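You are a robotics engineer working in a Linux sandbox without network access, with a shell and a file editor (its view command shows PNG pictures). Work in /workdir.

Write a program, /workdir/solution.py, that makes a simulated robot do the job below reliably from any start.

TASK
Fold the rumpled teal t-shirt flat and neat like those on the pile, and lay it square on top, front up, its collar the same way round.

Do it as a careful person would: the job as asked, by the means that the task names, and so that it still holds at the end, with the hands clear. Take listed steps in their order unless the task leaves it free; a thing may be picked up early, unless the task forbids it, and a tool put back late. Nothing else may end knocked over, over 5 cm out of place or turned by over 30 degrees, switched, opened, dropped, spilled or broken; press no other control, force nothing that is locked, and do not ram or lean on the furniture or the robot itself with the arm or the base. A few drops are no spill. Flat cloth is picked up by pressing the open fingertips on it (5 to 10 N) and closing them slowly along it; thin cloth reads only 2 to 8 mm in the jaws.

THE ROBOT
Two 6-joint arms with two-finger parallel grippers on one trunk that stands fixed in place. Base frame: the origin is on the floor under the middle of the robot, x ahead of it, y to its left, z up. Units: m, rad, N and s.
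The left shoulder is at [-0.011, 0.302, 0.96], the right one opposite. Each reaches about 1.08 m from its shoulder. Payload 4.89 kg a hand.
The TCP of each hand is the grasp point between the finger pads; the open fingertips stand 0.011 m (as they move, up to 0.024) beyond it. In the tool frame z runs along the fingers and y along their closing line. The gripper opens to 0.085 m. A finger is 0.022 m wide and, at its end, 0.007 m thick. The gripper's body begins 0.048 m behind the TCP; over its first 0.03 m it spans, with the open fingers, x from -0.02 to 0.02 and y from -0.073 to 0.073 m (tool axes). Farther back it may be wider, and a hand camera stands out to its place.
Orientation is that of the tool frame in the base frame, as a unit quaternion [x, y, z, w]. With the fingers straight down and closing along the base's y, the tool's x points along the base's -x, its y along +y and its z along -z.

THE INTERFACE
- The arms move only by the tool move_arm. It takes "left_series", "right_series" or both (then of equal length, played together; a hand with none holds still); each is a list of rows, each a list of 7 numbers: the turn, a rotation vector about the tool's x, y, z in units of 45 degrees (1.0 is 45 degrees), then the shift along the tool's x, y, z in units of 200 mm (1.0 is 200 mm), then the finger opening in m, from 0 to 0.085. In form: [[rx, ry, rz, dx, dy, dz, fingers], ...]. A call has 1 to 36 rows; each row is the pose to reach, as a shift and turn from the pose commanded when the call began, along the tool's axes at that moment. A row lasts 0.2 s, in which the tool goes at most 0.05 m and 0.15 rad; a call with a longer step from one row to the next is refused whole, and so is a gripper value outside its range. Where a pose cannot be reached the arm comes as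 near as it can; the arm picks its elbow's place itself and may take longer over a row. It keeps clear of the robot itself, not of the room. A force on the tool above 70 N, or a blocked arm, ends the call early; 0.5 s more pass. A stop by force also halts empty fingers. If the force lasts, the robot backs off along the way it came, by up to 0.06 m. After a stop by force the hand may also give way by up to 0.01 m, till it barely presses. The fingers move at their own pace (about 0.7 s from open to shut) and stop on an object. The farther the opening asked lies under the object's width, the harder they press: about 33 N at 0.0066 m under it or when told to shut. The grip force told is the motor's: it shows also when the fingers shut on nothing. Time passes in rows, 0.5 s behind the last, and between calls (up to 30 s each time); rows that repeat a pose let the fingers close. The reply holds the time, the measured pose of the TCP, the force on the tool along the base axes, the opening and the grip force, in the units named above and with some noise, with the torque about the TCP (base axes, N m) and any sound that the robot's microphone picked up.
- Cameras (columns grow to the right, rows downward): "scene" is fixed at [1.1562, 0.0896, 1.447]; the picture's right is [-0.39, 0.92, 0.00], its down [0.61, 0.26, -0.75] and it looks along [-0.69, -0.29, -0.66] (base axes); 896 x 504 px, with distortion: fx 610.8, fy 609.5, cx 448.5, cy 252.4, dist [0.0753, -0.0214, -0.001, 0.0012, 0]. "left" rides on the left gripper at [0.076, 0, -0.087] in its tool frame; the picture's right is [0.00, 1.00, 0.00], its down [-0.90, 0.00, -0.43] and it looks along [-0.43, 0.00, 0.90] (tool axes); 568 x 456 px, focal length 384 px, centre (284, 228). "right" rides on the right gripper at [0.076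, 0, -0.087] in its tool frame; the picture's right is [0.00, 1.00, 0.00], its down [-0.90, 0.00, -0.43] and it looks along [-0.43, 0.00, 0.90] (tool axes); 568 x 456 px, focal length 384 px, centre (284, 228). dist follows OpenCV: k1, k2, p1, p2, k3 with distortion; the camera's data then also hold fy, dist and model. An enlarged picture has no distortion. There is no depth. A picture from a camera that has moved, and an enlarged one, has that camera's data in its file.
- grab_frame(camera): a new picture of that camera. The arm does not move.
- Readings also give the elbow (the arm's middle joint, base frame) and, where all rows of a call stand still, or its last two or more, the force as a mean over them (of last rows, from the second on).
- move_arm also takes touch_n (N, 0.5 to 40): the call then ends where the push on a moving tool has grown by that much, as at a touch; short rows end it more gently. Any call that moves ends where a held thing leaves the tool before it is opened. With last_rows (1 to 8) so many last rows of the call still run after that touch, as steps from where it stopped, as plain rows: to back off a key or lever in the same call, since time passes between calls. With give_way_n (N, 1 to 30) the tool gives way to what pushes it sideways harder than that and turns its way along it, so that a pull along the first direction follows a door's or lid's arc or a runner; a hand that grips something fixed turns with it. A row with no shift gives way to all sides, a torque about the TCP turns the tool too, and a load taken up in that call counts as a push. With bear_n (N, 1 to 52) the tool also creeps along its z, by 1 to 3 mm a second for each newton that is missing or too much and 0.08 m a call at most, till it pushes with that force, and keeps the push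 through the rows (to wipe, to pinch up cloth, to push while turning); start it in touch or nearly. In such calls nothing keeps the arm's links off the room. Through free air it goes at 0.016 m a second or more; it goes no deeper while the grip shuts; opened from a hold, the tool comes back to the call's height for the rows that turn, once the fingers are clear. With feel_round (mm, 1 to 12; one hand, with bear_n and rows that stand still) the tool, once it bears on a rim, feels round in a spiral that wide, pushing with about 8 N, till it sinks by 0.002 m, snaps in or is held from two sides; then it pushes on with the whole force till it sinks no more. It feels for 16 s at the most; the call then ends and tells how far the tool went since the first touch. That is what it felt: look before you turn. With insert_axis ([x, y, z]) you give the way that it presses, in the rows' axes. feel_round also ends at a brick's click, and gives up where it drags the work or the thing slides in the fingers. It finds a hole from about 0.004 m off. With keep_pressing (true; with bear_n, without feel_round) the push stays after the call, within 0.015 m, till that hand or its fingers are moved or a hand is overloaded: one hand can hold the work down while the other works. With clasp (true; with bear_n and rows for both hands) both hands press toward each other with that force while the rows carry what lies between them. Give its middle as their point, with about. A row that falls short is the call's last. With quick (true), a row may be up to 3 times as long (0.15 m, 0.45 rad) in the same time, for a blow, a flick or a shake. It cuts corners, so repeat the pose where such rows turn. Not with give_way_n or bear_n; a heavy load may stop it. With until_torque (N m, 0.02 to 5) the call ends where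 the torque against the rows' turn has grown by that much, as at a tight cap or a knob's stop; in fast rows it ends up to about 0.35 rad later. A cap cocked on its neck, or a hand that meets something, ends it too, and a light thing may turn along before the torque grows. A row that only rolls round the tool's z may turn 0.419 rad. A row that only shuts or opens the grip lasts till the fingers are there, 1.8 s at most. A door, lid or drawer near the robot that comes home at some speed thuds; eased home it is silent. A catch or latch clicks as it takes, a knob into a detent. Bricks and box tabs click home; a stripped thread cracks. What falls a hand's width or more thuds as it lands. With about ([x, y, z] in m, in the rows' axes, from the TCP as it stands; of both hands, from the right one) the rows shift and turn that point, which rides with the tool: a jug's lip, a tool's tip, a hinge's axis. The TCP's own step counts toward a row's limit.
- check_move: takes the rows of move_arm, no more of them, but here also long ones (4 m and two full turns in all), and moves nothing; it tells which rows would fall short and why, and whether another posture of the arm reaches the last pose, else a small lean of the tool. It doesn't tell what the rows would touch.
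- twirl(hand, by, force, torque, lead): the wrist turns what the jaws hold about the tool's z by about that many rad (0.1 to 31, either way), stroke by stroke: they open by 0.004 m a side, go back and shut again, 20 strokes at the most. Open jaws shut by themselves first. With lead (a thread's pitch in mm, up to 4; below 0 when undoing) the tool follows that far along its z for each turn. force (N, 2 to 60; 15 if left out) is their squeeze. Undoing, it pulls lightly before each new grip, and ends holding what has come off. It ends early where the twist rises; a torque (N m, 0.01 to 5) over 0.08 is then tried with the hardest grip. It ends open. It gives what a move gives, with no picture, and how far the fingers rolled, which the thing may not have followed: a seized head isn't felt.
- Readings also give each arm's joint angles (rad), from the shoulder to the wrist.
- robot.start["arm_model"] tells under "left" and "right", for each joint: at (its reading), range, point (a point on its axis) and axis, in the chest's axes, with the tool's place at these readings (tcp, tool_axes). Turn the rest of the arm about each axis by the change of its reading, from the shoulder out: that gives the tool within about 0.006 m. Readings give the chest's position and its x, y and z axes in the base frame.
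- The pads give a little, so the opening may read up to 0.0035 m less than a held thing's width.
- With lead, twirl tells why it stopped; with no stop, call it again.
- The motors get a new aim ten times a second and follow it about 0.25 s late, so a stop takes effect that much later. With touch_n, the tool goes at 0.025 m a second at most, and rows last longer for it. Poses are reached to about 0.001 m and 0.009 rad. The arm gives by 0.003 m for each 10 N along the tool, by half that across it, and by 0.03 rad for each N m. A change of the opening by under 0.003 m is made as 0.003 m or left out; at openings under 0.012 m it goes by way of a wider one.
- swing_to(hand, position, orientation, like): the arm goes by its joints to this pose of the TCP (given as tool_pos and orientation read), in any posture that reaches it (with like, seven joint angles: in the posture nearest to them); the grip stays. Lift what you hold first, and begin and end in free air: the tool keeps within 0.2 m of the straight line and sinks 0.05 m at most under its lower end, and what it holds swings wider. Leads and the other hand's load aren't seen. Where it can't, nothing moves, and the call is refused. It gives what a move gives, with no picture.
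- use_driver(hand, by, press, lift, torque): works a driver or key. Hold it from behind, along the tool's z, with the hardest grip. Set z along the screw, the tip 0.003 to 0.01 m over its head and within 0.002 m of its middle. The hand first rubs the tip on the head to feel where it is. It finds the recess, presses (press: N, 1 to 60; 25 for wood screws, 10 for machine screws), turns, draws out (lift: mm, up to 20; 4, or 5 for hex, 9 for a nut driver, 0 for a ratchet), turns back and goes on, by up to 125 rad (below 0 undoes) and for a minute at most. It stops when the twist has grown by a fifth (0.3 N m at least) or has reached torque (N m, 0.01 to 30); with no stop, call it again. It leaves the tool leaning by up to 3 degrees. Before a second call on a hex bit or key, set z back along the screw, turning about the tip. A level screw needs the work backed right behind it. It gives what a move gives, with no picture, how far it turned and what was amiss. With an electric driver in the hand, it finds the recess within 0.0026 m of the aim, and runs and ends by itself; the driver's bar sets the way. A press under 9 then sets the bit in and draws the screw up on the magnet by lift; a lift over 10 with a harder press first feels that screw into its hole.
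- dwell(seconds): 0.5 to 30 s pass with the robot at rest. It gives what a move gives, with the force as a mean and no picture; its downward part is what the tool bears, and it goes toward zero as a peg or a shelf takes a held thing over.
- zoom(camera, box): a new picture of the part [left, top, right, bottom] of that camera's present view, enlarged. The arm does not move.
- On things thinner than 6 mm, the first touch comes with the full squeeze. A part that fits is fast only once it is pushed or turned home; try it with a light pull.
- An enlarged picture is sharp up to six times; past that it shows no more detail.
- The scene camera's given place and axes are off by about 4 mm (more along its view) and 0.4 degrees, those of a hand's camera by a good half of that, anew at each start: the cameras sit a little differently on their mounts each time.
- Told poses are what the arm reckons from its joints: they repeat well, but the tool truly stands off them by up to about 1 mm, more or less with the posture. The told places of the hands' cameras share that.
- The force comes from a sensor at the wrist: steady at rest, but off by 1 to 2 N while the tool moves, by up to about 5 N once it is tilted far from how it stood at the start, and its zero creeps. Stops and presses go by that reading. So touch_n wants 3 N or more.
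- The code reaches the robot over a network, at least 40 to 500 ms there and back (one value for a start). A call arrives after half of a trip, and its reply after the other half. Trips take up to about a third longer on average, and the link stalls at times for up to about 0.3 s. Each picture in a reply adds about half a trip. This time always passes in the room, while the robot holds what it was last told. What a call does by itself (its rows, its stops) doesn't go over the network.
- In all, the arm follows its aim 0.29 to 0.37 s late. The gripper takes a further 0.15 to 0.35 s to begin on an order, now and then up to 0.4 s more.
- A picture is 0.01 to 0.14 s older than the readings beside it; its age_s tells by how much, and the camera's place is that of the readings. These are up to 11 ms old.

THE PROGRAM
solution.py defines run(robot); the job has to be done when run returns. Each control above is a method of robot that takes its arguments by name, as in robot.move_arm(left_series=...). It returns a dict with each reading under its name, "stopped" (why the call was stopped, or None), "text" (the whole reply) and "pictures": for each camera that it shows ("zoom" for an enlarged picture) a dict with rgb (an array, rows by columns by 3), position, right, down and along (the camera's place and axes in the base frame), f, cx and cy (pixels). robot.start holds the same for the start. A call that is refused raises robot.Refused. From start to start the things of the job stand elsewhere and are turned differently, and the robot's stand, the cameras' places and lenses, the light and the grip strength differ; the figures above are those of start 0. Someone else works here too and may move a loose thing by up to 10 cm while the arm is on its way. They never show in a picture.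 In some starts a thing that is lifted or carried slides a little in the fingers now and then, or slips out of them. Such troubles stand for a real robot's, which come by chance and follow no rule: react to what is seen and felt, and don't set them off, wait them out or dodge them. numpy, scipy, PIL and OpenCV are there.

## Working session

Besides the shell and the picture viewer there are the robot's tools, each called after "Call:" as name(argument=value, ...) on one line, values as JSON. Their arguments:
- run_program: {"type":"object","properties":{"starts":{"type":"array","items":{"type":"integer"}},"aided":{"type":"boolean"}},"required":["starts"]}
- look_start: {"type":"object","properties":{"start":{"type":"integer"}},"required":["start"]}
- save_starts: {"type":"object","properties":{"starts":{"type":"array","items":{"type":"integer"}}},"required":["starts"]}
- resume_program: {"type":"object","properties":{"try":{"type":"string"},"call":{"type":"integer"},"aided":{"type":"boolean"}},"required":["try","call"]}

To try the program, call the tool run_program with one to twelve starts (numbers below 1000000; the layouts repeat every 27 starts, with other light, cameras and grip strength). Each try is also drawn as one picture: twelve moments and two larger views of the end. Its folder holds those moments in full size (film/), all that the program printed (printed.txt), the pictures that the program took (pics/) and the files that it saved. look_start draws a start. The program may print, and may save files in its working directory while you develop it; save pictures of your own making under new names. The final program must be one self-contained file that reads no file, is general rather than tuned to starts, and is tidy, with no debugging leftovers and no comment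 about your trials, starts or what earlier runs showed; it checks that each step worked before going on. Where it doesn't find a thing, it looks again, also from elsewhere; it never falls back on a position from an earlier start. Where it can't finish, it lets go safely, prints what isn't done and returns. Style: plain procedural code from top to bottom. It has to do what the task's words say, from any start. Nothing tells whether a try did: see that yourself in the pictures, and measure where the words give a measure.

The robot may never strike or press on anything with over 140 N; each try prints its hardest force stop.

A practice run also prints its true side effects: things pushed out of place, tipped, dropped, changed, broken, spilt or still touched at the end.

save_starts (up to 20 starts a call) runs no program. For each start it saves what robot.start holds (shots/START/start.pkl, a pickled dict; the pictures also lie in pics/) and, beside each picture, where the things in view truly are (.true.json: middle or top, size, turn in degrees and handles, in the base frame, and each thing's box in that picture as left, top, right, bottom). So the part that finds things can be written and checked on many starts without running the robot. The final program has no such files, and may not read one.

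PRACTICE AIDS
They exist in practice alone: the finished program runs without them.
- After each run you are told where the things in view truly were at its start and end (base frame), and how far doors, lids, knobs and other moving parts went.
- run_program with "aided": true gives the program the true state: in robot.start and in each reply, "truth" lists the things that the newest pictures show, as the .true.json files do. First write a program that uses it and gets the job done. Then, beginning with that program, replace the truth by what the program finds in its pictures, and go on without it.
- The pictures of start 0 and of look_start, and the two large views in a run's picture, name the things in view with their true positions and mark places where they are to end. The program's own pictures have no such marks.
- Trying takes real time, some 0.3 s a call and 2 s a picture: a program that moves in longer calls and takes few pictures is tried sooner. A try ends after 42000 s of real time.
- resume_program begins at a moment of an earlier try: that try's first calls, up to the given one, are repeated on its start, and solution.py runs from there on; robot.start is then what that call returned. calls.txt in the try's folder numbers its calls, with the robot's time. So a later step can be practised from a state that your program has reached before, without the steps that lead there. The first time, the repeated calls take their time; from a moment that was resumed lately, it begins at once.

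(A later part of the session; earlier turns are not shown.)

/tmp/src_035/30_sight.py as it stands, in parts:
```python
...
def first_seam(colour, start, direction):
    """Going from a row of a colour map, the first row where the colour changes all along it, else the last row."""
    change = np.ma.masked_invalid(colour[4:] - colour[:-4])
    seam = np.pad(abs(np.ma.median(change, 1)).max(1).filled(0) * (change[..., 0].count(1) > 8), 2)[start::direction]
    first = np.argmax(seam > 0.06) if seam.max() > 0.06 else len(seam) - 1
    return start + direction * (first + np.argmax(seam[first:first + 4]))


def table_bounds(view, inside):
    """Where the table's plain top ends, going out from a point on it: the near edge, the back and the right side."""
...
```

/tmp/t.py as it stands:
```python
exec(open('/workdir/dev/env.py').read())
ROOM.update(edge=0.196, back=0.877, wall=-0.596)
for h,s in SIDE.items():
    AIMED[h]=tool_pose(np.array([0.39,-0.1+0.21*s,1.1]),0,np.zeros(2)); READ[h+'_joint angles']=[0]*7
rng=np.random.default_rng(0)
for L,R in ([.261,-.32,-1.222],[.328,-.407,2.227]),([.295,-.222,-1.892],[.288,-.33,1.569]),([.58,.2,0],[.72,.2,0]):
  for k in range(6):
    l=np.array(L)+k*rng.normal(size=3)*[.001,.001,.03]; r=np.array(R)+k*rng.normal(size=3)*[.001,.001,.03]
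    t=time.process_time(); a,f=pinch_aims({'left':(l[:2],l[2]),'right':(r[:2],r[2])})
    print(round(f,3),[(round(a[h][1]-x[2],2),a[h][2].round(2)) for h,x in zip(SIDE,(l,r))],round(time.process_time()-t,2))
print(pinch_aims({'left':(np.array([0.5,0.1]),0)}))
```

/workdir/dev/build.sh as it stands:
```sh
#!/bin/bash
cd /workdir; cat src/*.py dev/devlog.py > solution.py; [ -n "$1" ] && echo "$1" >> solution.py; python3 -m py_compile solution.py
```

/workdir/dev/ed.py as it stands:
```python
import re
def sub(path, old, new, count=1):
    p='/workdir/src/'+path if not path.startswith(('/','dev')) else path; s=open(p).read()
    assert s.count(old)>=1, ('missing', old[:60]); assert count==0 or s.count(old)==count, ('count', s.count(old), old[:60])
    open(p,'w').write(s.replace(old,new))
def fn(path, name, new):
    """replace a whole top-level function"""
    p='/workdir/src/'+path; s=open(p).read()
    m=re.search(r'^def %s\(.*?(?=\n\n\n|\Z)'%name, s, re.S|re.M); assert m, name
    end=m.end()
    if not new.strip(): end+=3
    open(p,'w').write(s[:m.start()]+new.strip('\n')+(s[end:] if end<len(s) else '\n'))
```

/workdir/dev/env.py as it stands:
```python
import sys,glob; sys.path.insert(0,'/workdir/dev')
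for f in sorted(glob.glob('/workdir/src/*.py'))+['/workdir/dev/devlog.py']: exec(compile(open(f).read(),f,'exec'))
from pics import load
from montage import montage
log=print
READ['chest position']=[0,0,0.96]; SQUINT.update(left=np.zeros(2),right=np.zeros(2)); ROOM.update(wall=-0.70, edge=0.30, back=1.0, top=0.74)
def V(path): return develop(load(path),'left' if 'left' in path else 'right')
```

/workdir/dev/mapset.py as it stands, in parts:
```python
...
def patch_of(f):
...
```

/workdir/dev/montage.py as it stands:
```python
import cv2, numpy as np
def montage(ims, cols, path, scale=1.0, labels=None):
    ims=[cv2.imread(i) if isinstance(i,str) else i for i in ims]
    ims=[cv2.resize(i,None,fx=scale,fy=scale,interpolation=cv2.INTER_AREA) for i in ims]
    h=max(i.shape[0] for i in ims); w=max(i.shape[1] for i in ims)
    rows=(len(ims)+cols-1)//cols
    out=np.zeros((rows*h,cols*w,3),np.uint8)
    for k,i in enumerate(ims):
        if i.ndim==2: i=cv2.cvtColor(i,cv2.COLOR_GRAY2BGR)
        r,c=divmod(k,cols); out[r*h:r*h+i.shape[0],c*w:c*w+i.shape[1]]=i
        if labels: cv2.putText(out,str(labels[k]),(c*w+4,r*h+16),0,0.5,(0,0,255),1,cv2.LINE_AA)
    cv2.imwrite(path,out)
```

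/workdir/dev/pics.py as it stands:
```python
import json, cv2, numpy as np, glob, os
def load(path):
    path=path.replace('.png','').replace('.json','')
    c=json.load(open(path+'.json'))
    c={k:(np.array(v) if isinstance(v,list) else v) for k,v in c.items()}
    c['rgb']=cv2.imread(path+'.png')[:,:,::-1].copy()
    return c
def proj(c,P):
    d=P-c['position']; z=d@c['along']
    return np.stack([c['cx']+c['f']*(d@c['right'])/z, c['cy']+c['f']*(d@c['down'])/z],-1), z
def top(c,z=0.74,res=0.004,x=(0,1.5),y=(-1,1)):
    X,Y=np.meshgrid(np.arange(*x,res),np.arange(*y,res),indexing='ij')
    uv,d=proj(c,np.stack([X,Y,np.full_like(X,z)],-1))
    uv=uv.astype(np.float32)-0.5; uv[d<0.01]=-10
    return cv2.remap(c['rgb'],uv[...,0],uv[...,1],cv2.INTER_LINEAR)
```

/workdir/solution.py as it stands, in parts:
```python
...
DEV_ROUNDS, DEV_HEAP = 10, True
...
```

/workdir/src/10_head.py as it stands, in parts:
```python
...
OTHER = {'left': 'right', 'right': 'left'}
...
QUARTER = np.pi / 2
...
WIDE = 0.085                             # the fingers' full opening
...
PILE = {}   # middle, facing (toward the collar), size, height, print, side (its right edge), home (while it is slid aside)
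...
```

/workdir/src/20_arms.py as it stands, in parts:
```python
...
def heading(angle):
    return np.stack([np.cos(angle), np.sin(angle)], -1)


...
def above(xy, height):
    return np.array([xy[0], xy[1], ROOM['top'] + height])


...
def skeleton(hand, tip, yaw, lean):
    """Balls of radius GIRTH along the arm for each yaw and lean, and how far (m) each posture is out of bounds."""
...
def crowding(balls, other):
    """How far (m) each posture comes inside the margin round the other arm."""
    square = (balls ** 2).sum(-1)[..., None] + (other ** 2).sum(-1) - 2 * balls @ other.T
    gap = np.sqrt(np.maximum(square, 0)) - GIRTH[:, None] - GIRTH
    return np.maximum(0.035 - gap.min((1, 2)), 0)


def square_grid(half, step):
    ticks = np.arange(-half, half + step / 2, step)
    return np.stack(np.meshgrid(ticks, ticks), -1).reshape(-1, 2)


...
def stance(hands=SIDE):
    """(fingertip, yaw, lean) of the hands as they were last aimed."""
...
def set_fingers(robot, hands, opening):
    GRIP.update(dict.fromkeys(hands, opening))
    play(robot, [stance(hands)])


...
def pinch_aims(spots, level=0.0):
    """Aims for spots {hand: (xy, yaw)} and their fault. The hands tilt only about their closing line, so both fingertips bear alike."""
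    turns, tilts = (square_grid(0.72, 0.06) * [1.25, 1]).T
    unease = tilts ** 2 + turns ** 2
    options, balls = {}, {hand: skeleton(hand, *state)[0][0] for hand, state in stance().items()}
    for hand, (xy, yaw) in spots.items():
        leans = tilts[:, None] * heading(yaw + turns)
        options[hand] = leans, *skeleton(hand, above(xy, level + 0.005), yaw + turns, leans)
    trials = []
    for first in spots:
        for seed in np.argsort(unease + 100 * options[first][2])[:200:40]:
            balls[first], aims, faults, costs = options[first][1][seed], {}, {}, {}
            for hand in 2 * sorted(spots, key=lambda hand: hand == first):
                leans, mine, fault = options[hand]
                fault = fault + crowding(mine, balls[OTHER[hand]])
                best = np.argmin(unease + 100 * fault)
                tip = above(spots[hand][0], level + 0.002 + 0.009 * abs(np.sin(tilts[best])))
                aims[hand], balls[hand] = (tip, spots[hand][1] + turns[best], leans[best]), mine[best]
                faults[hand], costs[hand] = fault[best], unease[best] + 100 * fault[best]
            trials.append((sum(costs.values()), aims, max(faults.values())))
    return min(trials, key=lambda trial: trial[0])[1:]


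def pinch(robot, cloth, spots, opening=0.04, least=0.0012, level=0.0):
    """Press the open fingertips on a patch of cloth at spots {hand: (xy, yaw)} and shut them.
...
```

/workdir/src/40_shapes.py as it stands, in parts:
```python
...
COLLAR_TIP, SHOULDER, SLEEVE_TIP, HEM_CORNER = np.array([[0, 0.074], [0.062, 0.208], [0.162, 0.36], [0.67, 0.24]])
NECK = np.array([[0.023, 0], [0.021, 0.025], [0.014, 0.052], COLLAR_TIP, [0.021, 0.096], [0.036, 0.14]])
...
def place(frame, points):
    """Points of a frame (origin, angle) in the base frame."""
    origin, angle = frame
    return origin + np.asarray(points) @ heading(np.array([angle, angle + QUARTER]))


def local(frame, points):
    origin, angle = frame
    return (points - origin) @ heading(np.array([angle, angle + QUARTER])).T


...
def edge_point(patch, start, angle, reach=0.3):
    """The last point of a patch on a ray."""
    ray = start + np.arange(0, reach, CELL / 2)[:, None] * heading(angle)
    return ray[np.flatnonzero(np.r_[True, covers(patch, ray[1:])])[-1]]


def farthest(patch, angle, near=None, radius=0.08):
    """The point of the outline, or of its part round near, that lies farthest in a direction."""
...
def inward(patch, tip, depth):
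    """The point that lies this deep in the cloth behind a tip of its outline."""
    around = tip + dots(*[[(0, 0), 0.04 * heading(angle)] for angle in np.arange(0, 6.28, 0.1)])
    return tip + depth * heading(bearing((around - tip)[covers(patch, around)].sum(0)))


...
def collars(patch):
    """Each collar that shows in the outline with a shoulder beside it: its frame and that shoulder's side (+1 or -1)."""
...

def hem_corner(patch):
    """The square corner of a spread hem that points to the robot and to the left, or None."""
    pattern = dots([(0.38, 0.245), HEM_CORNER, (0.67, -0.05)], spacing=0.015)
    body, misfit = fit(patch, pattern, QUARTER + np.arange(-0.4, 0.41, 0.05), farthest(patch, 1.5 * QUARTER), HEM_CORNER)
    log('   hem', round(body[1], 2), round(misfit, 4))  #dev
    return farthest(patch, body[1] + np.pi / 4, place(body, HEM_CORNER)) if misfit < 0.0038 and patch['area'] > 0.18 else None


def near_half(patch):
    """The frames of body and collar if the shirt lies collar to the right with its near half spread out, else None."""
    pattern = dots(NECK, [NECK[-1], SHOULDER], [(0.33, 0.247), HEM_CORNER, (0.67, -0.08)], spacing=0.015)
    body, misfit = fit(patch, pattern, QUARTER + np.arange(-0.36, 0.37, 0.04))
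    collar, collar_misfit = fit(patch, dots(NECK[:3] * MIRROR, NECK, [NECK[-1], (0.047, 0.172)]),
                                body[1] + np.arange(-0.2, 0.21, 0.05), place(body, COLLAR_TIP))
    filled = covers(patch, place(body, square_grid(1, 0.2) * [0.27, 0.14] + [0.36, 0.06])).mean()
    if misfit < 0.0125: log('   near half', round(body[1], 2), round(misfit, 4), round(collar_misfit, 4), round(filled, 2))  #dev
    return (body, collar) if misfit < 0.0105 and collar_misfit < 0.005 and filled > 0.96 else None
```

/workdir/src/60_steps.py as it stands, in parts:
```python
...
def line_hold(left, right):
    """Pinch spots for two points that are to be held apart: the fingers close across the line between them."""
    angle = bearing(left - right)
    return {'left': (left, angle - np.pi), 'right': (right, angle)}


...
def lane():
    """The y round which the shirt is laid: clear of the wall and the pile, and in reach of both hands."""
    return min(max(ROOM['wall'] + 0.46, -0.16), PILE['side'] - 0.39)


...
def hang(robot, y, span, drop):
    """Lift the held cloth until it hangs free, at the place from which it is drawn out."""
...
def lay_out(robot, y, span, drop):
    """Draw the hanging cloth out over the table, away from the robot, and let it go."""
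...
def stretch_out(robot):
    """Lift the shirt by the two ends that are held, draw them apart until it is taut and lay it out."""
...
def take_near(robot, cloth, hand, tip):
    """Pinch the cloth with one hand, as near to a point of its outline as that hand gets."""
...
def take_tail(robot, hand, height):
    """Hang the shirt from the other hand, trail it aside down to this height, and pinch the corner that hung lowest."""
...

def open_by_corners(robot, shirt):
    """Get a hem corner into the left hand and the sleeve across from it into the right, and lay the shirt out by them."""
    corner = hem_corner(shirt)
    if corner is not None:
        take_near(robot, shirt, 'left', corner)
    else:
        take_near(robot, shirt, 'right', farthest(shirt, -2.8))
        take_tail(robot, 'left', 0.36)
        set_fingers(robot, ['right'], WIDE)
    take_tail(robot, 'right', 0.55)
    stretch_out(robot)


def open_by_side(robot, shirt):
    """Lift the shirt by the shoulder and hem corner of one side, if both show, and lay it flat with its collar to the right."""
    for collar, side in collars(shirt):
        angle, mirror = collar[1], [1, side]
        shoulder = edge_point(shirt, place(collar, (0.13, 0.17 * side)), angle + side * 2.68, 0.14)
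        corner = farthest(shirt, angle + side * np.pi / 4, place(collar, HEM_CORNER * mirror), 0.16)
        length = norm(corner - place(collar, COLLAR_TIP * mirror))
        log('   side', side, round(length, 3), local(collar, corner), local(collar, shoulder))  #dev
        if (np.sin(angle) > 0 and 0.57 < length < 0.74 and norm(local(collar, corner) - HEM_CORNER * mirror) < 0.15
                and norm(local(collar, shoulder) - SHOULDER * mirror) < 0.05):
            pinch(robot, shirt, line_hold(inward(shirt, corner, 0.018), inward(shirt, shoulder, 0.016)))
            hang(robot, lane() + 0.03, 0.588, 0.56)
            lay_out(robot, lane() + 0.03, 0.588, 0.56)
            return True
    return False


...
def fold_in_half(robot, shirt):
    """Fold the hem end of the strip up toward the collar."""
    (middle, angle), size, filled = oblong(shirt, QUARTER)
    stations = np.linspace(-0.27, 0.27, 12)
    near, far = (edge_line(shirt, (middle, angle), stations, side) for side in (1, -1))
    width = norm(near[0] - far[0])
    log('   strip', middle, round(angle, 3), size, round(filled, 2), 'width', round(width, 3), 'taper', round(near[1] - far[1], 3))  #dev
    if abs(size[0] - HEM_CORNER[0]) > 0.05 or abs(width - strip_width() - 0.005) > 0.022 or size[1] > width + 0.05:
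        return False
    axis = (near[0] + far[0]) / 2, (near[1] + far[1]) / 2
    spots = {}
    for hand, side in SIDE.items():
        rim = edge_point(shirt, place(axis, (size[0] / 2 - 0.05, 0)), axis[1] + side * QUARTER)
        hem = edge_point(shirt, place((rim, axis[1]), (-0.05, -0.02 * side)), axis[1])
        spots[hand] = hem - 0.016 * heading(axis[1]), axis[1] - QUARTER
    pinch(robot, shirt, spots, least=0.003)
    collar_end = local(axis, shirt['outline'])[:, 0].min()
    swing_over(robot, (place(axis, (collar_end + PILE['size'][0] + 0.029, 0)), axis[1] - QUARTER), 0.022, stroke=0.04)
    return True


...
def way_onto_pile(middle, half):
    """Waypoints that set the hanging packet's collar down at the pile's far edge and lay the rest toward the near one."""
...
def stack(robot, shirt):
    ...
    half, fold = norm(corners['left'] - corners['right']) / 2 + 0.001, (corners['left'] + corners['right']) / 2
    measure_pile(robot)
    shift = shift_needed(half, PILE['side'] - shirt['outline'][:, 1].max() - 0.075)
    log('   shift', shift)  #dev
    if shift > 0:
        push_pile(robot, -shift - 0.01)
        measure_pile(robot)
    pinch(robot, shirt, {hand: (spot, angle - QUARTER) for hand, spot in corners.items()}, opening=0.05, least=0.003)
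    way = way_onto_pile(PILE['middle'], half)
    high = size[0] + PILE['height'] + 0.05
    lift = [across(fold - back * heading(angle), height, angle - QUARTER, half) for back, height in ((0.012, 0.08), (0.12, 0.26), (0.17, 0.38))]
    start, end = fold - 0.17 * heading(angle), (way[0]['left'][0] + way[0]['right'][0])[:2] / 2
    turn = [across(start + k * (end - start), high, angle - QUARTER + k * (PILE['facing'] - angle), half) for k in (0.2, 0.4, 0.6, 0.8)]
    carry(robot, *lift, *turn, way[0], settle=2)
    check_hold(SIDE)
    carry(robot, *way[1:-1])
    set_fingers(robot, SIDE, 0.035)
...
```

```bash
cd /workdir && sed -i 's/square_grid(0.72, 0.06) \* \[1.25, 1\]/square_grid(0.72, 0.06) * [1.6, 1]/' src/20_arms.py && python3 /tmp/t.py | head -12; cp src/20_arms.py /tmp/20_multi.py; python3 - <<'E'
exec(open('dev/ed.py').read())
fn('20_arms.py', 'pinch_aims', '''def pinch_aims(spots, level=0.0):
    """Aims for spots {hand: (xy, yaw)} and their fault. The hands tilt only about their closing line, so both fingertips bear alike."""
    turns, tilts = (square_grid(0.72, 0.06) * [1.6, 1]).T
    options, balls = {}, {hand: skeleton(hand, *state)[0][0] for hand, state in stance().items()}
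    for hand, (xy, yaw) in spots.items():
        leans = tilts[:, None] * heading(yaw + turns)
        options[hand] = leans, *skeleton(hand, above(xy, level + 0.005), yaw + turns, leans)
        balls[hand] = options[hand][1][np.argmin(tilts ** 2 + turns ** 2 + 100 * options[hand][2])]
    aims, faults = {}, {}
    for hand in 3 * sorted(spots, reverse=True):
        leans, mine, fault = options[hand]
        fault = fault + crowding(mine, balls[OTHER[hand]])
        best = np.argmin(tilts ** 2 + turns ** 2 + 100 * fault)
        tip = above(spots[hand][0], level + 0.002 + 0.009 * abs(np.sin(tilts[best])))
        aims[hand], balls[hand], faults[hand] = (tip, spots[hand][1] + turns[best], leans[best]), mine[best], fault[best]
    return aims, max(faults.values())
''')
E
echo; python3 /tmp/t.py | head -12
```

```text
0.0 [(0.1, array([ 0.26, -0.54])), (-1.15, array([-0.29, -0.53]))] 0.07
0.0 [(0.19, array([ 0.33, -0.57])), (-1.06, array([-0.26, -0.61]))] 0.07
0.0 [(0.1, array([ 0.22, -0.56])), (-1.15, array([-0.3 , -0.52]))] 0.07
0.0 [(0.1, array([ 0.25, -0.54])), (-1.15, array([-0.27, -0.54]))] 0.07
0.0 [(0.1, array([ 0.23, -0.62])), (-1.15, array([-0.27, -0.54]))] 0.07
0.0 [(0.0, array([ 0.21, -0.63])), (-1.15, array([-0.26, -0.54]))] 0.07
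0.0 [(0.19, array([-0.08, -0.59])), (-0.77, array([-0.33, -0.34]))] 0.07
0.0 [(0.19, array([-0.08, -0.66])), (-0.77, array([-0.31, -0.36]))] 0.07
0.0 [(0.19, array([-0.06, -0.6 ])), (-0.77, array([-0.32, -0.36]))] 0.07
0.0 [(0.1, array([-0.11, -0.59])), (-0.58, array([-0.29, -0.39]))] 0.07
0.0 [(0.19, array([ 0.05, -0.66])), (-0.77, array([-0.34, -0.33]))] 0.07
0.0 [(0.0, array([-0.11, -0.47])), (-0.96, array([-0.36, -0.31]))] 0.07

0.0 [(0.1, array([ 0.26, -0.54])), (-1.15, array([-0.29, -0.53]))] 0.02
0.0 [(0.19, array([ 0.3 , -0.52])), (-1.15, array([-0.31, -0.58]))] 0.01
0.0 [(0.1, array([ 0.22, -0.56])), (-1.15, array([-0.3 , -0.52]))] 0.01
0.038 [(-0.29, array([ 0.02, -0.48])), (0.29, array([-0.3,  0.2]))] 0.01
0.042 [(-0.38, array([-0.04, -0.3 ])), (0.48, array([-0.33,  0.14]))] 0.01
0.0 [(0.0, array([ 0.21, -0.63])), (-1.15, array([-0.26, -0.54]))] 0.01
0.005 [(0.0, array([-0., -0.])), (0.96, array([-0.49,  0.34]))] 0.01
0.003 [(0.0, array([-0., -0.])), (0.86, array([-0.48,  0.36]))] 0.01
0.005 [(0.0, array([-0., -0.])), (0.86, array([-0.47,  0.37]))] 0.01
0.007 [(0.0, array([-0., -0.])), (0.96, array([-0.47,  0.37]))] 0.01
0.003 [(0.0, array([-0., -0.])), (0.96, array([-0.48,  0.36]))] 0.01
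0.01 [(0.0, array([-0., -0.])), (0.86, array([-0.49,  0.34]))] 0.01
```

```bash
cd /workdir && cp /tmp/20_multi.py src/20_arms.py && python3 - <<'E'
exec(open('dev/ed.py').read())
sub('40_shapes.py', '''def hem_corner(patch):''', '''def seam_end(patch, collar, side):
    """The hem corner on one side of a collar, or None if it lies too close to it, as when it is rolled under or twisted."""
    corner = farthest(patch, collar[1] + side * np.pi / 4, place(collar, HEM_CORNER * [1, side]), 0.16)
    offset = local(collar, corner) * [1, side]
    log('   side', side, round(norm(offset - COLLAR_TIP), 3), offset)  #dev
    return corner if 0.669 < norm(offset - COLLAR_TIP) < 0.74 and abs(offset[1] - HEM_CORNER[1]) < 0.1 else None


def hem_corner(patch):''', 1)
sub('40_shapes.py', '''    return (body, collar) if misfit < 0.0105 and collar_misfit < 0.005 and filled > 0.96 else None''',
'''    spread = misfit < 0.0105 and collar_misfit < 0.005 and filled > 0.96
    return (body, collar) if spread and seam_end(patch, (collar[0], body[1]), 1) is not None else None''', 1)
fn('60_steps.py', 'open_by_corners', '''def open_by_corners(robot, shirt):
    """Get a hem corner into the left hand and the sleeve across from it into the right, and lay the shirt out by them."""
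    shoulders = [place(collar, NECK[-1] * [1, side]) for collar, side in collars(shirt)]
    corner = hem_corner(shirt)
    if corner is not None and not shoulders:
        take_near(robot, shirt, 'left', corner)
    else:
        take_near(robot, shirt, 'right', min(shoulders, key=sum, default=farthest(shirt, -2.8)))
        take_tail(robot, 'left', 0.36)
        set_fingers(robot, ['right'], WIDE)
    take_tail(robot, 'right', 0.55)
    stretch_out(robot)
''')
fn('60_steps.py', 'open_by_side', '''def open_by_side(robot, shirt):
    """Lift the shirt by the shoulder and hem corner of one side, if both show, and lay it flat with its collar to the right."""
    for collar, side in collars(shirt):
        shoulder = edge_point(shirt, place(collar, (0.13, 0.17 * side)), collar[1] + side * 2.68, 0.14)
        corner = seam_end(shirt, collar, side)
        if np.sin(collar[1]) > 0 and corner is not None and norm(local(collar, shoulder) - SHOULDER * [1, side]) < 0.05:
            pinch(robot, shirt, line_hold(inward(shirt, corner, 0.018), inward(shirt, shoulder, 0.016)))
            hang(robot, lane() + 0.03, 0.588, 0.56)
            lay_out(robot, lane() + 0.03, 0.588, 0.56)
            return True
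    return False
''')
sub('60_steps.py', "PILE['size'][0] + 0.029", "PILE['size'][0] + 0.025", 1)
sub('60_steps.py', "way = way_onto_pile(PILE['middle'], half)", "way = way_onto_pile(PILE['middle'] + 0.004 * heading(PILE['facing'] - QUARTER), half)", 1)
E
cat > /tmp/t.py <<'E'
exec(open('/workdir/dev/mapset.py').read())
out=[]
log=lambda *a:out.append(a[2:]) if a[0]=='   side' else None
files=[f'{d}/map{m:02d}.jpg' for m in (5,6) for d in sorted(glob.glob('/workdir/runs/03[78]_*'))]+['/workdir/runs/037_start7/map%02d.jpg'%m for m in (26,27,28)]+['/workdir/runs/037_start24/map%02d.jpg'%m for m in (26,27)]+['/workdir/runs/037_start12/map%02d.jpg'%m for m in (25,26)]
for f in files:
    p=patch_of(f)
    if p is None or p['area']<0.22: continue
    out.clear(); r=near_half(p); print(f[14:], bool(r), out)
E
python3 /tmp/t.py
```

```text
037_start1/map05.jpg True [(0.687, array([0.666, 0.242]))]
037_start12/map05.jpg True [(0.691, array([0.669, 0.248]))]
037_start14/map05.jpg True [(0.685, array([0.665, 0.238]))]
037_start19/map05.jpg True [(0.689, array([0.672, 0.226]))]
037_start24/map05.jpg True [(0.695, array([0.675, 0.24 ]))]
037_start7/map05.jpg True [(0.684, array([0.667, 0.226]))]
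038_start11/map05.jpg True [(0.691, array([0.669, 0.245]))]
038_start12/map05.jpg True [(0.688, array([0.669, 0.237]))]
038_start15/map05.jpg True [(0.691, array([0.673, 0.229]))]
038_start16/map05.jpg True [(0.693, array([0.671, 0.249]))]
038_start17/map05.jpg True [(0.695, array([0.672, 0.251]))]
038_start19/map05.jpg True [(0.691, array([0.669, 0.246]))]
038_start20/map05.jpg True [(0.694, array([0.67 , 0.254]))]
038_start25/map05.jpg True [(0.688, array([0.666, 0.247]))]
038_start26/map05.jpg True [(0.694, array([0.671, 0.251]))]
038_start5/map05.jpg True [(0.687, array([0.665, 0.246]))]
038_start7/map05.jpg False [(0.658, array([0.651, 0.172]))]
037_start1/map06.jpg True [(0.701, array([0.684, 0.229]))]
037_start12/map06.jpg True [(0.704, array([0.683, 0.244]))]
037_start14/map06.jpg True [(0.705, array([0.687, 0.233]))]
037_start19/map06.jpg True [(0.704, array([0.682, 0.249]))]
037_start24/map06.jpg True [(0.705, array([0.684, 0.245]))]
037_start7/map06.jpg True [(0.704, array([0.684, 0.24 ]))]
038_start11/map06.jpg True [(0.707, array([0.691, 0.225]))]
038_start12/map06.jpg True [(0.711, array([0.692, 0.239]))]
038_start15/map06.jpg True [(0.698, array([0.675, 0.253]))]
038_start16/map06.jpg True [(0.706, array([0.689, 0.227]))]
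038_start17/map06.jpg True [(0.709, array([0.693, 0.221]))]
038_start19/map06.jpg True [(0.709, array([0.693, 0.225]))]
038_start20/map06.jpg True [(0.708, array([0.69 , 0.233]))]
038_start24/map06.jpg False []
038_start25/map06.jpg True [(0.703, array([0.678, 0.258]))]
038_start26/map06.jpg True [(0.704, array([0.681, 0.254]))]
038_start5/map06.jpg True [(0.695, array([0.673, 0.246]))]
038_start7/map06.jpg False []
037_start7/map26.jpg False []
037_start7/map27.jpg False [(0.602, array([0.583, 0.227]))]
037_start7/map28.jpg True [(0.692, array([0.676, 0.223]))]
037_start24/map26.jpg True [(0.682, array([0.666, 0.219]))]
037_start24/map27.jpg True [(0.694, array([0.677, 0.224]))]
037_start12/map25.jpg True [(0.68, array([0.661, 0.231]))]
037_start12/map26.jpg True [(0.704, array([0.682, 0.247]))]
```

```bash
cd /workdir && ls runs/038_start7/pics | head -20; cat > /tmp/t.py <<'E'
import re
exec(open('/workdir/dev/env.py').read())
out=[]
def first_seam(colour, start, direction):
    change = np.ma.masked_invalid(colour[4:] - colour[:-4])
    seam = np.pad(abs(np.ma.median(change, 1)).max(1).filled(0) * (change[..., 0].count(1) > 8), 2)[start::direction]
    first = np.argmax(seam > 0.06) if seam.max() > 0.06 else len(seam) - 1
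    out.append('%.3f/%.2f'%(seam[:max(first-3,1)].max(), seam[first:first+4].max()))
    return start + direction * (first + np.argmax(seam[first:first + 4]))
seen=set()
for d in sorted(glob.glob('/workdir/runs/03[4-8]_*'))[::-1]:
    s=d.split('start')[1]
    if s in seen: continue
    seen.add(s)
    L=open(d+'/log.txt').read()
    room=eval(re.search(r"room (\{.*\})",L).group(1))
    f=sorted(glob.glob(d+'/pics/*right.png'))
    f=[x for x in f if not x.split('/')[-1].startswith('000')][3]
    out.clear(); b=table_bounds(V(f),[room['edge']+0.22,-0.27])
    print(s,{k:round(v,3) for k,v in b.items()},out)
E
python3 /tmp/t.py
```

```text
000_left.json
000_left.png
000_right.json
000_right.png
000_scene.json
000_scene.png
002_left.json
002_left.png
003_right.json
003_right.png
006_left.json
006_left.png
007_right.json
007_right.png
009_left.json
009_left.png
010_right.json
010_right.png
013_left.json
013_left.png
7 {'edge': 0.194, 'back': 0.876, 'wall': -0.592} ['0.009/1.31', '0.045/0.07', '0.047/0.11']
5 {'edge': 0.6, 'back': 1.292, 'wall': -0.596} ['0.010/0.66', '0.051/0.13', '0.039/0.09']
26 {'edge': 0.294, 'back': 0.988, 'wall': -0.648} ['0.011/0.59', '0.056/0.33', '0.037/0.11']
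25 {'edge': 0.296, 'back': 0.98, 'wall': -0.642} ['0.013/0.61', '0.051/0.06', '0.035/0.10']
24 {'edge': 0.198, 'back': 0.892, 'wall': -0.598} ['0.012/1.22', '0.055/0.10', '0.047/0.11']
20 {'edge': 0.346, 'back': 1.022, 'wall': -0.592} ['0.012/0.44', '0.031/0.06', '0.045/0.10']
19 {'edge': 0.248, 'back': 0.928, 'wall': -0.644} ['0.011/1.16', '0.036/0.06', '0.039/0.10']
17 {'edge': 0.394, 'back': 1.09, 'wall': -0.6} ['0.015/0.46', '0.053/0.19', '0.046/0.10']
16 {'edge': 0.342, 'back': 1.034, 'wall': -0.648} ['0.011/0.43', '0.055/0.24', '0.036/0.10']
15 {'edge': 0.294, 'back': 0.996, 'wall': -0.652} ['0.011/0.55', '0.060/0.29', '0.038/0.10']
12 {'edge': 0.194, 'back': 0.88, 'wall': -0.594} ['0.014/1.22', '0.045/0.07', '0.046/0.11']
11 {'edge': 0.4, 'back': 1.1, 'wall': -0.65} ['0.008/0.40', '0.049/0.34', '0.033/0.10']
14 {'edge': 0.394, 'back': 1.092, 'wall': -0.65} ['0.011/0.41', '0.055/0.36', '0.036/0.09']
1 {'edge': 0.598, 'back': 1.29, 'wall': -0.594} ['0.006/0.62', '0.056/0.26', '0.038/0.09']
6 {'edge': 0.542, 'back': 1.232, 'wall': -0.644} ['0.009/0.50', '0.057/0.21', '0.035/0.11']
3 {'edge': 0.29, 'back': 0.974, 'wall': -0.698} ['0.009/0.58', '0.058/0.11', '0.038/0.11']
22 {'edge': 0.596, 'back': 1.284, 'wall': -0.594} ['0.007/0.71', '0.059/0.33', '0.037/0.09']
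21 {'edge': 0.594, 'back': 1.284, 'wall': -0.594} ['0.008/0.55', '0.038/0.08', '0.042/0.08']
18 {'edge': 0.596, 'back': 1.288, 'wall': -0.596} ['0.009/0.68', '0.058/0.27', '0.036/0.09']
13 {'edge': 0.342, 'back': 1.04, 'wall': -0.594} ['0.008/0.46', '0.053/0.37', '0.042/0.10']
9 {'edge': 0.298, 'back': 0.98, 'wall': -0.592} ['0.016/0.59', '0.050/0.07', '0.047/0.10']
4 {'edge': 0.396, 'back': 1.078, 'wall': -0.59} ['0.014/0.43', '0.041/0.07', '0.043/0.10']
2 {'edge': 0.452, 'back': 1.134, 'wall': -0.592} ['0.012/0.45', '0.033/0.07', '0.044/0.10']
10 {'edge': 0.488, 'back': 1.18, 'wall': -0.644} ['0.012/0.43', '0.053/0.17', '0.036/0.12']
0 {'edge': 0.594, 'back': 1.292, 'wall': -0.6} ['0.009/0.68', '0.053/0.27', '0.036/0.09']
```

```bash
cd /workdir && python3 - <<'E'
exec(open('dev/ed.py').read())
sub('30_sight.py', "    first = np.argmax(seam > 0.06) if seam.max() > 0.06 else len(seam) - 1\n", "    first = np.argmax(seam > min(0.06, 0.8 * seam.max()))\n", 1)
sub('30_sight.py', "all along it, else the last row.", "all along it.", 1)
sub('20_arms.py', "0.0008\n\n\n\n", "0.0008\n\n\n", 1)
E
cat > dev/final.sh <<'E'
#!/bin/bash
cd /workdir; cat src/*.py | grep -v '#dev$' | sed 's/DEV_ROUNDS/30/; s/ and DEV_HEAP//' > solution.py; python3 -m py_compile solution.py; python3 -m pyflakes solution.py 2>/dev/null; grep -n -i -e 'log(' -e dev_ -e save_map solution.py | grep -v np.log; wc -l solution.py
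E
chmod +x dev/final.sh; dev/final.sh; rm -rf /tmp/variants; dev/build.sh "DEV_ROUNDS=16"; python3 dev/fake.py 038_start19
```

```text
1125 solution.py
The shirt lies folded on the pile.
done 3
```

Call:
run_program(starts=[34,61,39,51,35,45,49,50,56,31,36,37], aided=true)

```text
start 34: the program ran to its end; ended at 634 s after 260 calls; force stops 0; side effects: none; picture: runs/039_start34/film.png
truly, at the start (base frame, m): rumpled teal t-shirt middle [0.403, -0.271, 0.783], its own corners (two of the hem, then the upper outer ends) [[0.284, -0.215, 0.745], [0.43, -0.27, 0.747], [0.273, -0.34, 0.742], [0.352, -0.183, 0.741]], the middle of its top edge [0.516, -0.357, 0.746], 14% lying open
truly, at the end (base frame, m): rumpled teal t-shirt middle [0.4, 0.497, 0.794], its own corners (two of the hem, then the upper outer ends) [[0.508, 0.589, 0.792], [0.511, 0.421, 0.781], [0.543, 0.527, 0.78], [0.469, 0.481, 0.791]], the middle of its top edge [0.586, 0.513, 0.781], 29% lying open; folded teal t-shirt middle [0.41, 0.479, 0.769], turned -89.0 degrees; folded teal t-shirt middle [0.429, 0.469, 0.749], turned -92.0 degrees
The shirt lies folded on the pile.

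start 61: the program ran to its end; ended at 1086 s after 459 calls; force stops 0; side effects: none; picture: runs/039_start61/film.png
truly, at the start (base frame, m): rumpled teal t-shirt middle [0.403, -0.271, 0.783], its own corners (two of the hem, then the upper outer ends) [[0.284, -0.215, 0.745], [0.43, -0.27, 0.747], [0.273, -0.34, 0.742], [0.352, -0.183, 0.741]], the middle of its top edge [0.516, -0.357, 0.746], 14% lying open
truly, at the end (base frame, m): rumpled teal t-shirt middle [0.626, -0.182, 0.747], its own corners (two of the hem, then the upper outer ends) [[0.779, 0.237, 0.748], [0.38, 0.046, 0.75], [0.465, -0.463, 0.749], [0.481, -0.222, 0.741]], the middle of its top edge [0.747, -0.482, 0.762], 63% lying open; folded teal t-shirt middle [0.413, 0.486, 0.769], turned -89.0 degrees; folded teal t-shirt middle [0.43, 0.491, 0.749], turned -91.0 degrees
Trying again: stopped in row 1 (left hand): the held thing left the tool; the commanded pose is now the measured one
Not done: the shirt is not folded on the pile: the shirt would not lie flat and folded.

start 39: the program ran to its end; ended at 1280 s after 597 calls; force stops 0; side effects: none; picture: runs/039_start39/film.png
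truly, at the start (base frame, m): rumpled teal t-shirt middle [0.454, -0.183, 0.783], its own corners (two of the hem, then the upper outer ends) [[0.322, -0.197, 0.745], [0.476, -0.168, 0.747], [0.378, -0.309, 0.742], [0.364, -0.133, 0.741]], the middle of its top edge [0.595, -0.199, 0.746], 14% lying open
truly, at the end (base frame, m): rumpled teal t-shirt middle [0.655, -0.113, 0.747], its own corners (two of the hem, then the upper outer ends) [[0.73, -0.492, 0.747], [0.42, -0.256, 0.742], [0.698, 0.079, 0.763], [0.422, -0.16, 0.748]], the middle of its top edge [0.633, 0.154, 0.743], 55% lying open; folded teal t-shirt middle [0.413, 0.48, 0.769], turned -89.0 degrees; folded teal t-shirt middle [0.43, 0.476, 0.749], turned -91.0 degrees
Not done: the shirt is not folded on the pile: the shirt would not lie flat and folded.

start 51: the program ran to its end; ended at 1454 s after 623 calls; force stops 0; side effects: none; picture: runs/039_start51/film.png
truly, at the start (base frame, m): rumpled teal t-shirt middle [0.378, -0.287, 0.783], its own corners (two of the hem, then the upper outer ends) [[0.251, -0.322, 0.745], [0.398, -0.268, 0.747], [0.325, -0.423, 0.742], [0.281, -0.253, 0.741]], the middle of its top edge [0.52, -0.278, 0.746], 14% lying open
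truly, at the end (base frame, m): rumpled teal t-shirt middle [0.648, -0.151, 0.747], its own corners (two of the hem, then the upper outer ends) [[0.592, 0.173, 0.754], [0.619, 0.201, 0.742], [0.405, -0.27, 0.743], [0.519, -0.363, 0.759]], the middle of its top edge [0.726, -0.453, 0.742], 52% lying open; folded teal t-shirt middle [0.419, 0.483, 0.769], turned -89.0 degrees; folded teal t-shirt middle [0.435, 0.473, 0.749], turned -92.0 degrees
Not done: the shirt is not folded on the pile: the shirt would not lie flat and folded.

start 35: the program ran to its end; ended at 187 s after 98 calls; force stops 0; side effects: none; picture: runs/039_start35/film.png
truly, at the start (base frame, m): rumpled teal t-shirt middle [0.813, -0.177, 0.783], its own corners (two of the hem, then the upper outer ends) [[0.684, -0.149, 0.745], [0.84, -0.169, 0.747], [0.702, -0.272, 0.742], [0.744, -0.101, 0.741]], the middle of its top edge [0.943, -0.235, 0.746], 14% lying open
truly, at the end (base frame, m): rumpled teal t-shirt middle [0.791, 0.488, 0.792], its own corners (two of the hem, then the upper outer ends) [[0.936, 0.566, 0.784], [0.944, 0.392, 0.782], [0.881, 0.523, 0.793], [0.876, 0.483, 0.784]], the middle of its top edge [0.965, 0.48, 0.781], 28% lying open
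The shirt lies folded on the pile.

start 45: the program ran to its end; ended at 200 s after 109 calls; force stops 0; side effects: none; picture: runs/039_start45/film.png
truly, at the start (base frame, m): rumpled teal t-shirt middle [0.803, -0.2, 0.783], its own corners (two of the hem, then the upper outer ends) [[0.677, -0.159, 0.745], [0.829, -0.196, 0.747], [0.682, -0.284, 0.742], [0.741, -0.118, 0.741]], the middle of its top edge [0.925, -0.272, 0.746], 14% lying open
truly, at the end (base frame, m): rumpled teal t-shirt middle [0.804, 0.482, 0.794], its own corners (two of the hem, then the upper outer ends) [[0.957, 0.566, 0.784], [0.956, 0.377, 0.794], [0.894, 0.508, 0.801], [0.885, 0.486, 0.787]], the middle of its top edge [0.978, 0.477, 0.781], 27% lying open
The shirt lies folded on the pile.

start 49: the program ran to its end; ended at 189 s after 98 calls; force stops 0; side effects: none; picture: runs/039_start49/film.png
truly, at the start (base frame, m): rumpled teal t-shirt middle [0.805, -0.182, 0.783], its own corners (two of the hem, then the upper outer ends) [[0.684, -0.129, 0.745], [0.832, -0.179, 0.747], [0.677, -0.254, 0.742], [0.751, -0.094, 0.741]], the middle of its top edge [0.92, -0.264, 0.746], 14% lying open
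truly, at the end (base frame, m): rumpled teal t-shirt middle [0.794, 0.484, 0.793], its own corners (two of the hem, then the upper outer ends) [[0.939, 0.606, 0.785], [0.936, 0.372, 0.788], [0.896, 0.493, 0.794], [0.88, 0.505, 0.785]], the middle of its top edge [0.964, 0.482, 0.781], 29% lying open
The shirt lies folded on the pile.

start 50: the program ran to its end; ended at 227 s after 115 calls; force stops 0; side effects: none; picture: runs/039_start50/film.png
truly, at the start (base frame, m): rumpled teal t-shirt middle [0.797, -0.197, 0.783], its own corners (two of the hem, then the upper outer ends) [[0.667, -0.173, 0.745], [0.823, -0.189, 0.747], [0.689, -0.296, 0.742], [0.725, -0.124, 0.741]], the middle of its top edge [0.928, -0.251, 0.746], 14% lying open
truly, at the end (base frame, m): rumpled teal t-shirt middle [0.799, 0.491, 0.793], its own corners (two of the hem, then the upper outer ends) [[0.946, 0.584, 0.791], [0.938, 0.388, 0.786], [0.903, 0.515, 0.79], [0.882, 0.494, 0.784]], the middle of its top edge [0.973, 0.498, 0.781], 28% lying open
The shirt lies folded on the pile.

start 56: the program ran to its end; ended at 206 s after 117 calls; force stops 0; side effects: none; picture: runs/039_start56/film.png
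truly, at the start (base frame, m): rumpled teal t-shirt middle [0.654, -0.162, 0.783], its own corners (two of the hem, then the upper outer ends) [[0.523, -0.179, 0.745], [0.676, -0.146, 0.747], [0.582, -0.289, 0.742], [0.563, -0.115, 0.741]], the middle of its top edge [0.796, -0.173, 0.746], 14% lying open
truly, at the end (base frame, m): rumpled teal t-shirt middle [0.667, 0.48, 0.793], its own corners (two of the hem, then the upper outer ends) [[0.798, 0.591, 0.784], [0.801, 0.365, 0.785], [0.765, 0.503, 0.796], [0.776, 0.489, 0.788]], the middle of its top edge [0.847, 0.463, 0.781], 29% lying open; folded teal t-shirt middle [0.67, 0.485, 0.769], turned -89.0 degrees; folded teal t-shirt middle [0.687, 0.484, 0.749], turned -91.0 degrees
The shirt lies folded on the pile.

start 31: the program ran to its end; ended at 235 s after 108 calls; force stops 0; side effects: none; picture: runs/039_start31/film.png
truly, at the start (base frame, m): rumpled teal t-shirt middle [0.655, -0.273, 0.783], its own corners (two of the hem, then the upper outer ends) [[0.524, -0.256, 0.745], [0.681, -0.263, 0.747], [0.553, -0.378, 0.742], [0.579, -0.204, 0.741]], the middle of its top edge [0.79, -0.32, 0.746], 14% lying open
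truly, at the end (base frame, m): rumpled teal t-shirt middle [0.598, 0.483, 0.793], its own corners (two of the hem, then the upper outer ends) [[0.731, 0.559, 0.783], [0.735, 0.378, 0.794], [0.704, 0.502, 0.792], [0.683, 0.463, 0.785]], the middle of its top edge [0.778, 0.495, 0.781], 29% lying open; folded teal t-shirt middle [0.621, 0.483, 0.769], turned -89.0 degrees; folded teal t-shirt middle [0.637, 0.482, 0.749], turned -91.0 degrees
The shirt lies folded on the pile.

start 36: the program ran to its end; ended at 172 s after 96 calls; force stops 0; side effects: none; picture: runs/039_start36/film.png
truly, at the start (base frame, m): rumpled teal t-shirt middle [0.541, -0.276, 0.783], its own corners (two of the hem, then the upper outer ends) [[0.414, -0.24, 0.745], [0.568, -0.271, 0.747], [0.424, -0.365, 0.742], [0.477, -0.197, 0.741]], the middle of its top edge [0.667, -0.343, 0.746], 14% lying open
truly, at the end (base frame, m): rumpled teal t-shirt middle [0.496, 0.486, 0.794], its own corners (two of the hem, then the upper outer ends) [[0.626, 0.57, 0.784], [0.626, 0.401, 0.783], [0.597, 0.497, 0.799], [0.579, 0.457, 0.793]], the middle of its top edge [0.682, 0.493, 0.781], 29% lying open; folded teal t-shirt middle [0.513, 0.486, 0.769], turned -89.0 degrees; folded teal t-shirt middle [0.53, 0.491, 0.749], turned -91.0 degrees
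The shirt lies folded on the pile.

start 37: the program ran to its end; ended at 262 s after 117 calls; force stops 0; side effects: none; picture: runs/039_start37/film.png
truly, at the start (base frame, m): rumpled teal t-shirt middle [0.716, -0.304, 0.783], its own corners (two of the hem, then the upper outer ends) [[0.584, -0.313, 0.745], [0.739, -0.289, 0.747], [0.636, -0.427, 0.742], [0.628, -0.251, 0.741]], the middle of its top edge [0.857, -0.324, 0.746], 14% lying open
truly, at the end (base frame, m): rumpled teal t-shirt middle [0.708, 0.436, 0.792], its own corners (two of the hem, then the upper outer ends) [[0.846, 0.52, 0.785], [0.844, 0.341, 0.784], [0.82, 0.452, 0.796], [0.802, 0.402, 0.79]], the middle of its top edge [0.884, 0.447, 0.781], 28% lying open; folded teal t-shirt middle [0.722, 0.435, 0.769], turned -88.0 degrees; folded teal t-shirt middle [0.738, 0.434, 0.749], turned -91.0 degrees
The shirt lies folded on the pile.
```

```bash
cd /workdir; for s in 34 61 39 51; do echo == $s; dev/lg 039_start$s 20 150 200 | grep -v -e move -e stage | sed 's/truth right//' | awk '{k=$0; sub(/^[0-9.]*\]/,"",k); if(!s[k]++) print}' | head -32; done; python3 - <<'E'
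import sys,glob,cv2,numpy as np; sys.path.insert(0,'/workdir/dev')
from montage import *
ims=[];lab=[]
for s in (34,61,39,51):
    d=f'/workdir/runs/039_start{s}'
    for m in range(3,9):
        a=cv2.imread(f'{d}/map{m:02d}.jpg')
        ims.append(a[:, :480]); lab.append(f'{s} {m}')
montage(ims,6,'/workdir/view/a.png',0.68,lab)
E
```

```text
== 34
28.9] room {'top': .74, 'wall': -.594, 'back': .872, 'edge': .196} .0392
31.6] pile [.413 .488] .017 [.357 .279]
35.1]  [[.284, -.215, .745], [.43, -.27, .747], [.273, -.34, .742], [.352, -.183, .741]] [.516, -.357, .746] .14 .905
35.1] look .039 cut .0 2 print 0
35.1] collar 1 [.31 -.309] .16 .0058
35.1] collar -1 [.378 -.388] 1.47 .0071
38.5] pinch [.296 -.223 -1.916 -1.724] [.288 -.332 1.542 .87] .0
55.0] span .71 .9
64.7]  [[.763, .227, .771], [.453, -.066, .762], [.723, -.504, .754], [.314, .03, .741]] [.404, -.325, .742] .67 .78
64.7] look .228 cut .0 2 print 0
64.7] collar 1 [.395 -.339] .59 .0026
64.7] collar -1 [.332 -.197] .27 .0039
64.7] side 1 .679 [.651 .267]
64.7] pinch [.778 .23 -2.45 -2.354] [.341 -.132 .692 .692] .0
86.0]  [[.823, .175, .786], [.46, .205, .742], [.281, -.313, .741], [.666, -.319, .75]] [.625, -.457, .742] .81 .789
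86.0] look .281 cut .0 2 print 89
86.0] near half 1.5 .0066 .0013 1.0
86.0] side 1 .685 [.67 .216]
86.0] pinch [.54 .168 -1.655 -1.655] [.49 -.419 1.486 1.486] .0
108.4]  [[.436, .155, .742], [.689, .187, .745], [.583, -.334, .751], [.35, -.304, .741]] [.677, -.453, .742] .75 .77
108.4] look .256 cut .0 2 print 0
108.4] near half 1.96 .0064 .0054 .95
108.4] collar 1 [.686 -.469] 1.59 .0012
108.4] collar -1 [.557 .198] -1.44 .0044
108.4] side 1 .628 [.575 .326]
108.4] hem 2.0 .0041
112.9] pinch [.551 -.421 1.571 1.571] .0
133.3] pinch [.486 -.014 -1.571 -1.571] .0
== 61
26.5] room {'top': .74, 'wall': -.594, 'back': .896, 'edge': .196} .037
29.0] pile [.411 .487] .016 [.358 .281]
31.4]  [[.284, -.215, .745], [.43, -.27, .747], [.273, -.34, .742], [.352, -.183, .741]] [.516, -.357, .746] .14 .905
31.4] look .039 cut .0 2 print 0
31.4] collar 1 [.309 -.307] .18 .0056
31.4] collar -1 [.378 -.386] 1.46 .0074
34.1] pinch [.294 -.221 -1.909 -1.717] [.287 -.33 1.456 .88] .0
49.5] span .71 .6
58.7]  [[.763, .216, .76], [.444, -.085, .763], [.719, -.498, .759], [.295, .015, .75]] [.402, -.343, .742] .66 .771
58.7] look .223 cut .0 2 print 0
58.7] collar 1 [.503 -.444] 1.03 .0035
58.7] collar -1 [.5 -.441] 1.11 .0056
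58.7] hem 1.71 .0058
61.6] pinch [.372 -.29 1.571 1.475] .0
80.0] pinch [.498 -.027 -1.571 -1.571] .0
99.9]  [[.52, .336, 1.297], [.546, .365, .891], [.425, .13, .741], [.453, .245, .773]] [.493, .085, .769] .13 1.314
99.9] pinch [.537 .061 1.571 1.571] .0
117.3] span .71 .5
127.4]  [[.773, .228, .744], [.388, .036, .746], [.553, -.454, .741], [.457, -.21, .747]] [.729, -.471, .758] .56 .779
127.4] look .191 cut .0 2 print 0
127.4] near half 1.94 .0084 .0086 .85
127.4] collar 1 [.499 -.235] -2.71 .0041
127.4] collar -1 [.544 -.395] -3.01 .0027
127.4] hem 2.02 .0031
130.1] pinch [.396 .027 -1.571 -1.571] .0
146.9]  [[.558, .407, .842], [.519, .327, 1.301], [.465, .198, .765], [.506, .169, .741]] [.404, .087, .761] .2 1.301
146.9] pinch [.509 .058 1.571 1.571] .0
== 39
20.7] room {'top': .74, 'wall': -.598, 'back': .892, 'edge': .194} .0385
22.7] pile [.412 .486] .015 [.36 .283]
24.7]  [[.322, -.197, .745], [.476, -.168, .747], [.378, -.309, .742], [.364, -.133, .741]] [.595, -.199, .746] .14 .905
24.7] look .039 cut .0 2 print 0
24.7] collar 1 [.394 -.265] .74 .006
24.7] collar -1 [.496 -.295] 2.03 .007
26.8] pinch [.334 -.196 -1.465 -1.465] [.381 -.292 1.743 2.031] .0
31.4] pinch [.385 -.288 1.743 1.935] .0
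46.0] span .71 2.0
54.7]  [[.765, .221, .748], [.462, -.103, .76], [.762, -.509, .765], [.308, -.04, .742]] [.446, -.387, .742] .64 .78
54.7] look .22 cut .0 2 print 0
54.7] collar 1 [.435 -.403] .77 .0018
54.7] collar -1 [.433 -.4] .83 .0026
54.7] side 1 .699 [.683 .222]
54.7] pinch [.763 .215 -2.341 -2.341] [.353 -.208 .801 .801] .0
73.3]  [[.826, .188, .75], [.412, .193, .744], [.287, -.342, .741], [.666, -.333, .753]] [.647, -.465, .742] .82 .774
73.3] look .29 cut .0 2 print 84
73.3] near half 1.56 .0027 .0013 1.0
73.3] side 1 .694 [.674 .236]
73.3] pinch [.523 .169 -1.599 -1.599] [.506 -.438 1.542 1.542] .0
90.4]  [[.457, .221, .743], [.706, .202, .76], [.583, -.342, .75], [.341, -.305, .741]] [.672, -.456, .742] .73 .767
90.4] look .255 cut .0 2 print 0
90.4] near half 1.53 .0058 .0007 1.0
90.4] side 1 .708 [.686 .248]
90.4] far edge 1.577 half .122 bulge .013
90.4] pinch [.467 .204 -1.571 -1.571] [.34 -.292 1.571 1.475] .0
108.8]  [[.607, .207, .755], [.648, .206, .759], [.54, -.333, .746], [.704, -.309, .758]] [.628, -.447, .742] .49 .767
108.8] look .167 cut .0 2 print 0
108.8] strip [.633 -.123] 1.584 [.683 .264] .93 width .252 taper -.011
108.8] pinch [.523 .201 .018 .018] [.734 .202 .018 .018] .0
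124.3]  [[.613, -.393, .751], [.713, -.358, .75], [.541, -.328, .745], [.703, -.299, .753]] [.631, -.441, .742] .26 .779
124.3] look .092 cut .0 2 print 0
== 51
24.9] room {'top': .739, 'wall': -.592, 'back': .886, 'edge': .196} .0389
27.4] pile [.41 .485] .024 [.354 .278]
29.6]  [[.251, -.322, .745], [.398, -.268, .747], [.325, -.423, .742], [.281, -.253, .741]] [.52, -.278, .746] .14 .905
29.6] look .036 cut .0 2 print 0
29.6] collar 1 [.329 -.377] .85 .006
29.6] collar -1 [.454 -.23] -2.05 .0054
32.1] pinch [.264 -.321 -1.157 -1.061] [.331 -.407 2.141 1.181] .0
47.5] span .71 .6
56.7]  [[.753, .228, .763], [.447, -.09, .755], [.76, -.499, .748], [.333, -.001, .741]] [.441, -.351, .742] .63 .779
56.7] look .212 cut .0 2 print 0
56.7] collar 1 [.43 -.364] .67 .0017
56.7] collar -1 [.431 -.365] .8 .0019
56.7] side 1 .666 [.636 .273]
56.7] side -1 .46 [.457 .019]
56.7] hem 1.78 .0053
59.5] pinch [.563 -.423 1.571 1.571] .0
78.1] pinch [.486 .056 -1.571 -1.571] .0
99.0]  [[.52, .332, 1.288], [.464, .362, .865], [.46, .027, .767], [.589, .187, .767]] [.517, .105, .742] .15 1.304
99.0] pinch [.542 .004 1.571 1.571] .0
114.8] span .71 1.05
123.9]  [[.763, .233, .754], [.383, .002, .754], [.592, -.519, .749], [.412, -.165, .748]] [.663, -.45, .742] .56 .773
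123.9] look .189 cut .0 2 print 0
123.9] near half 1.96 .0114 .0085 .82
123.9] collar 1 [.517 -.302] -2.62 .0034
123.9] collar -1 [.578 -.447] -2.87 .0023
123.9] hem 2.02 .0084
126.7] pinch [.432 -.168 1.571 1.571] .0
148.6] pinch [.489 -.04 -1.571 -1.571] .0
```

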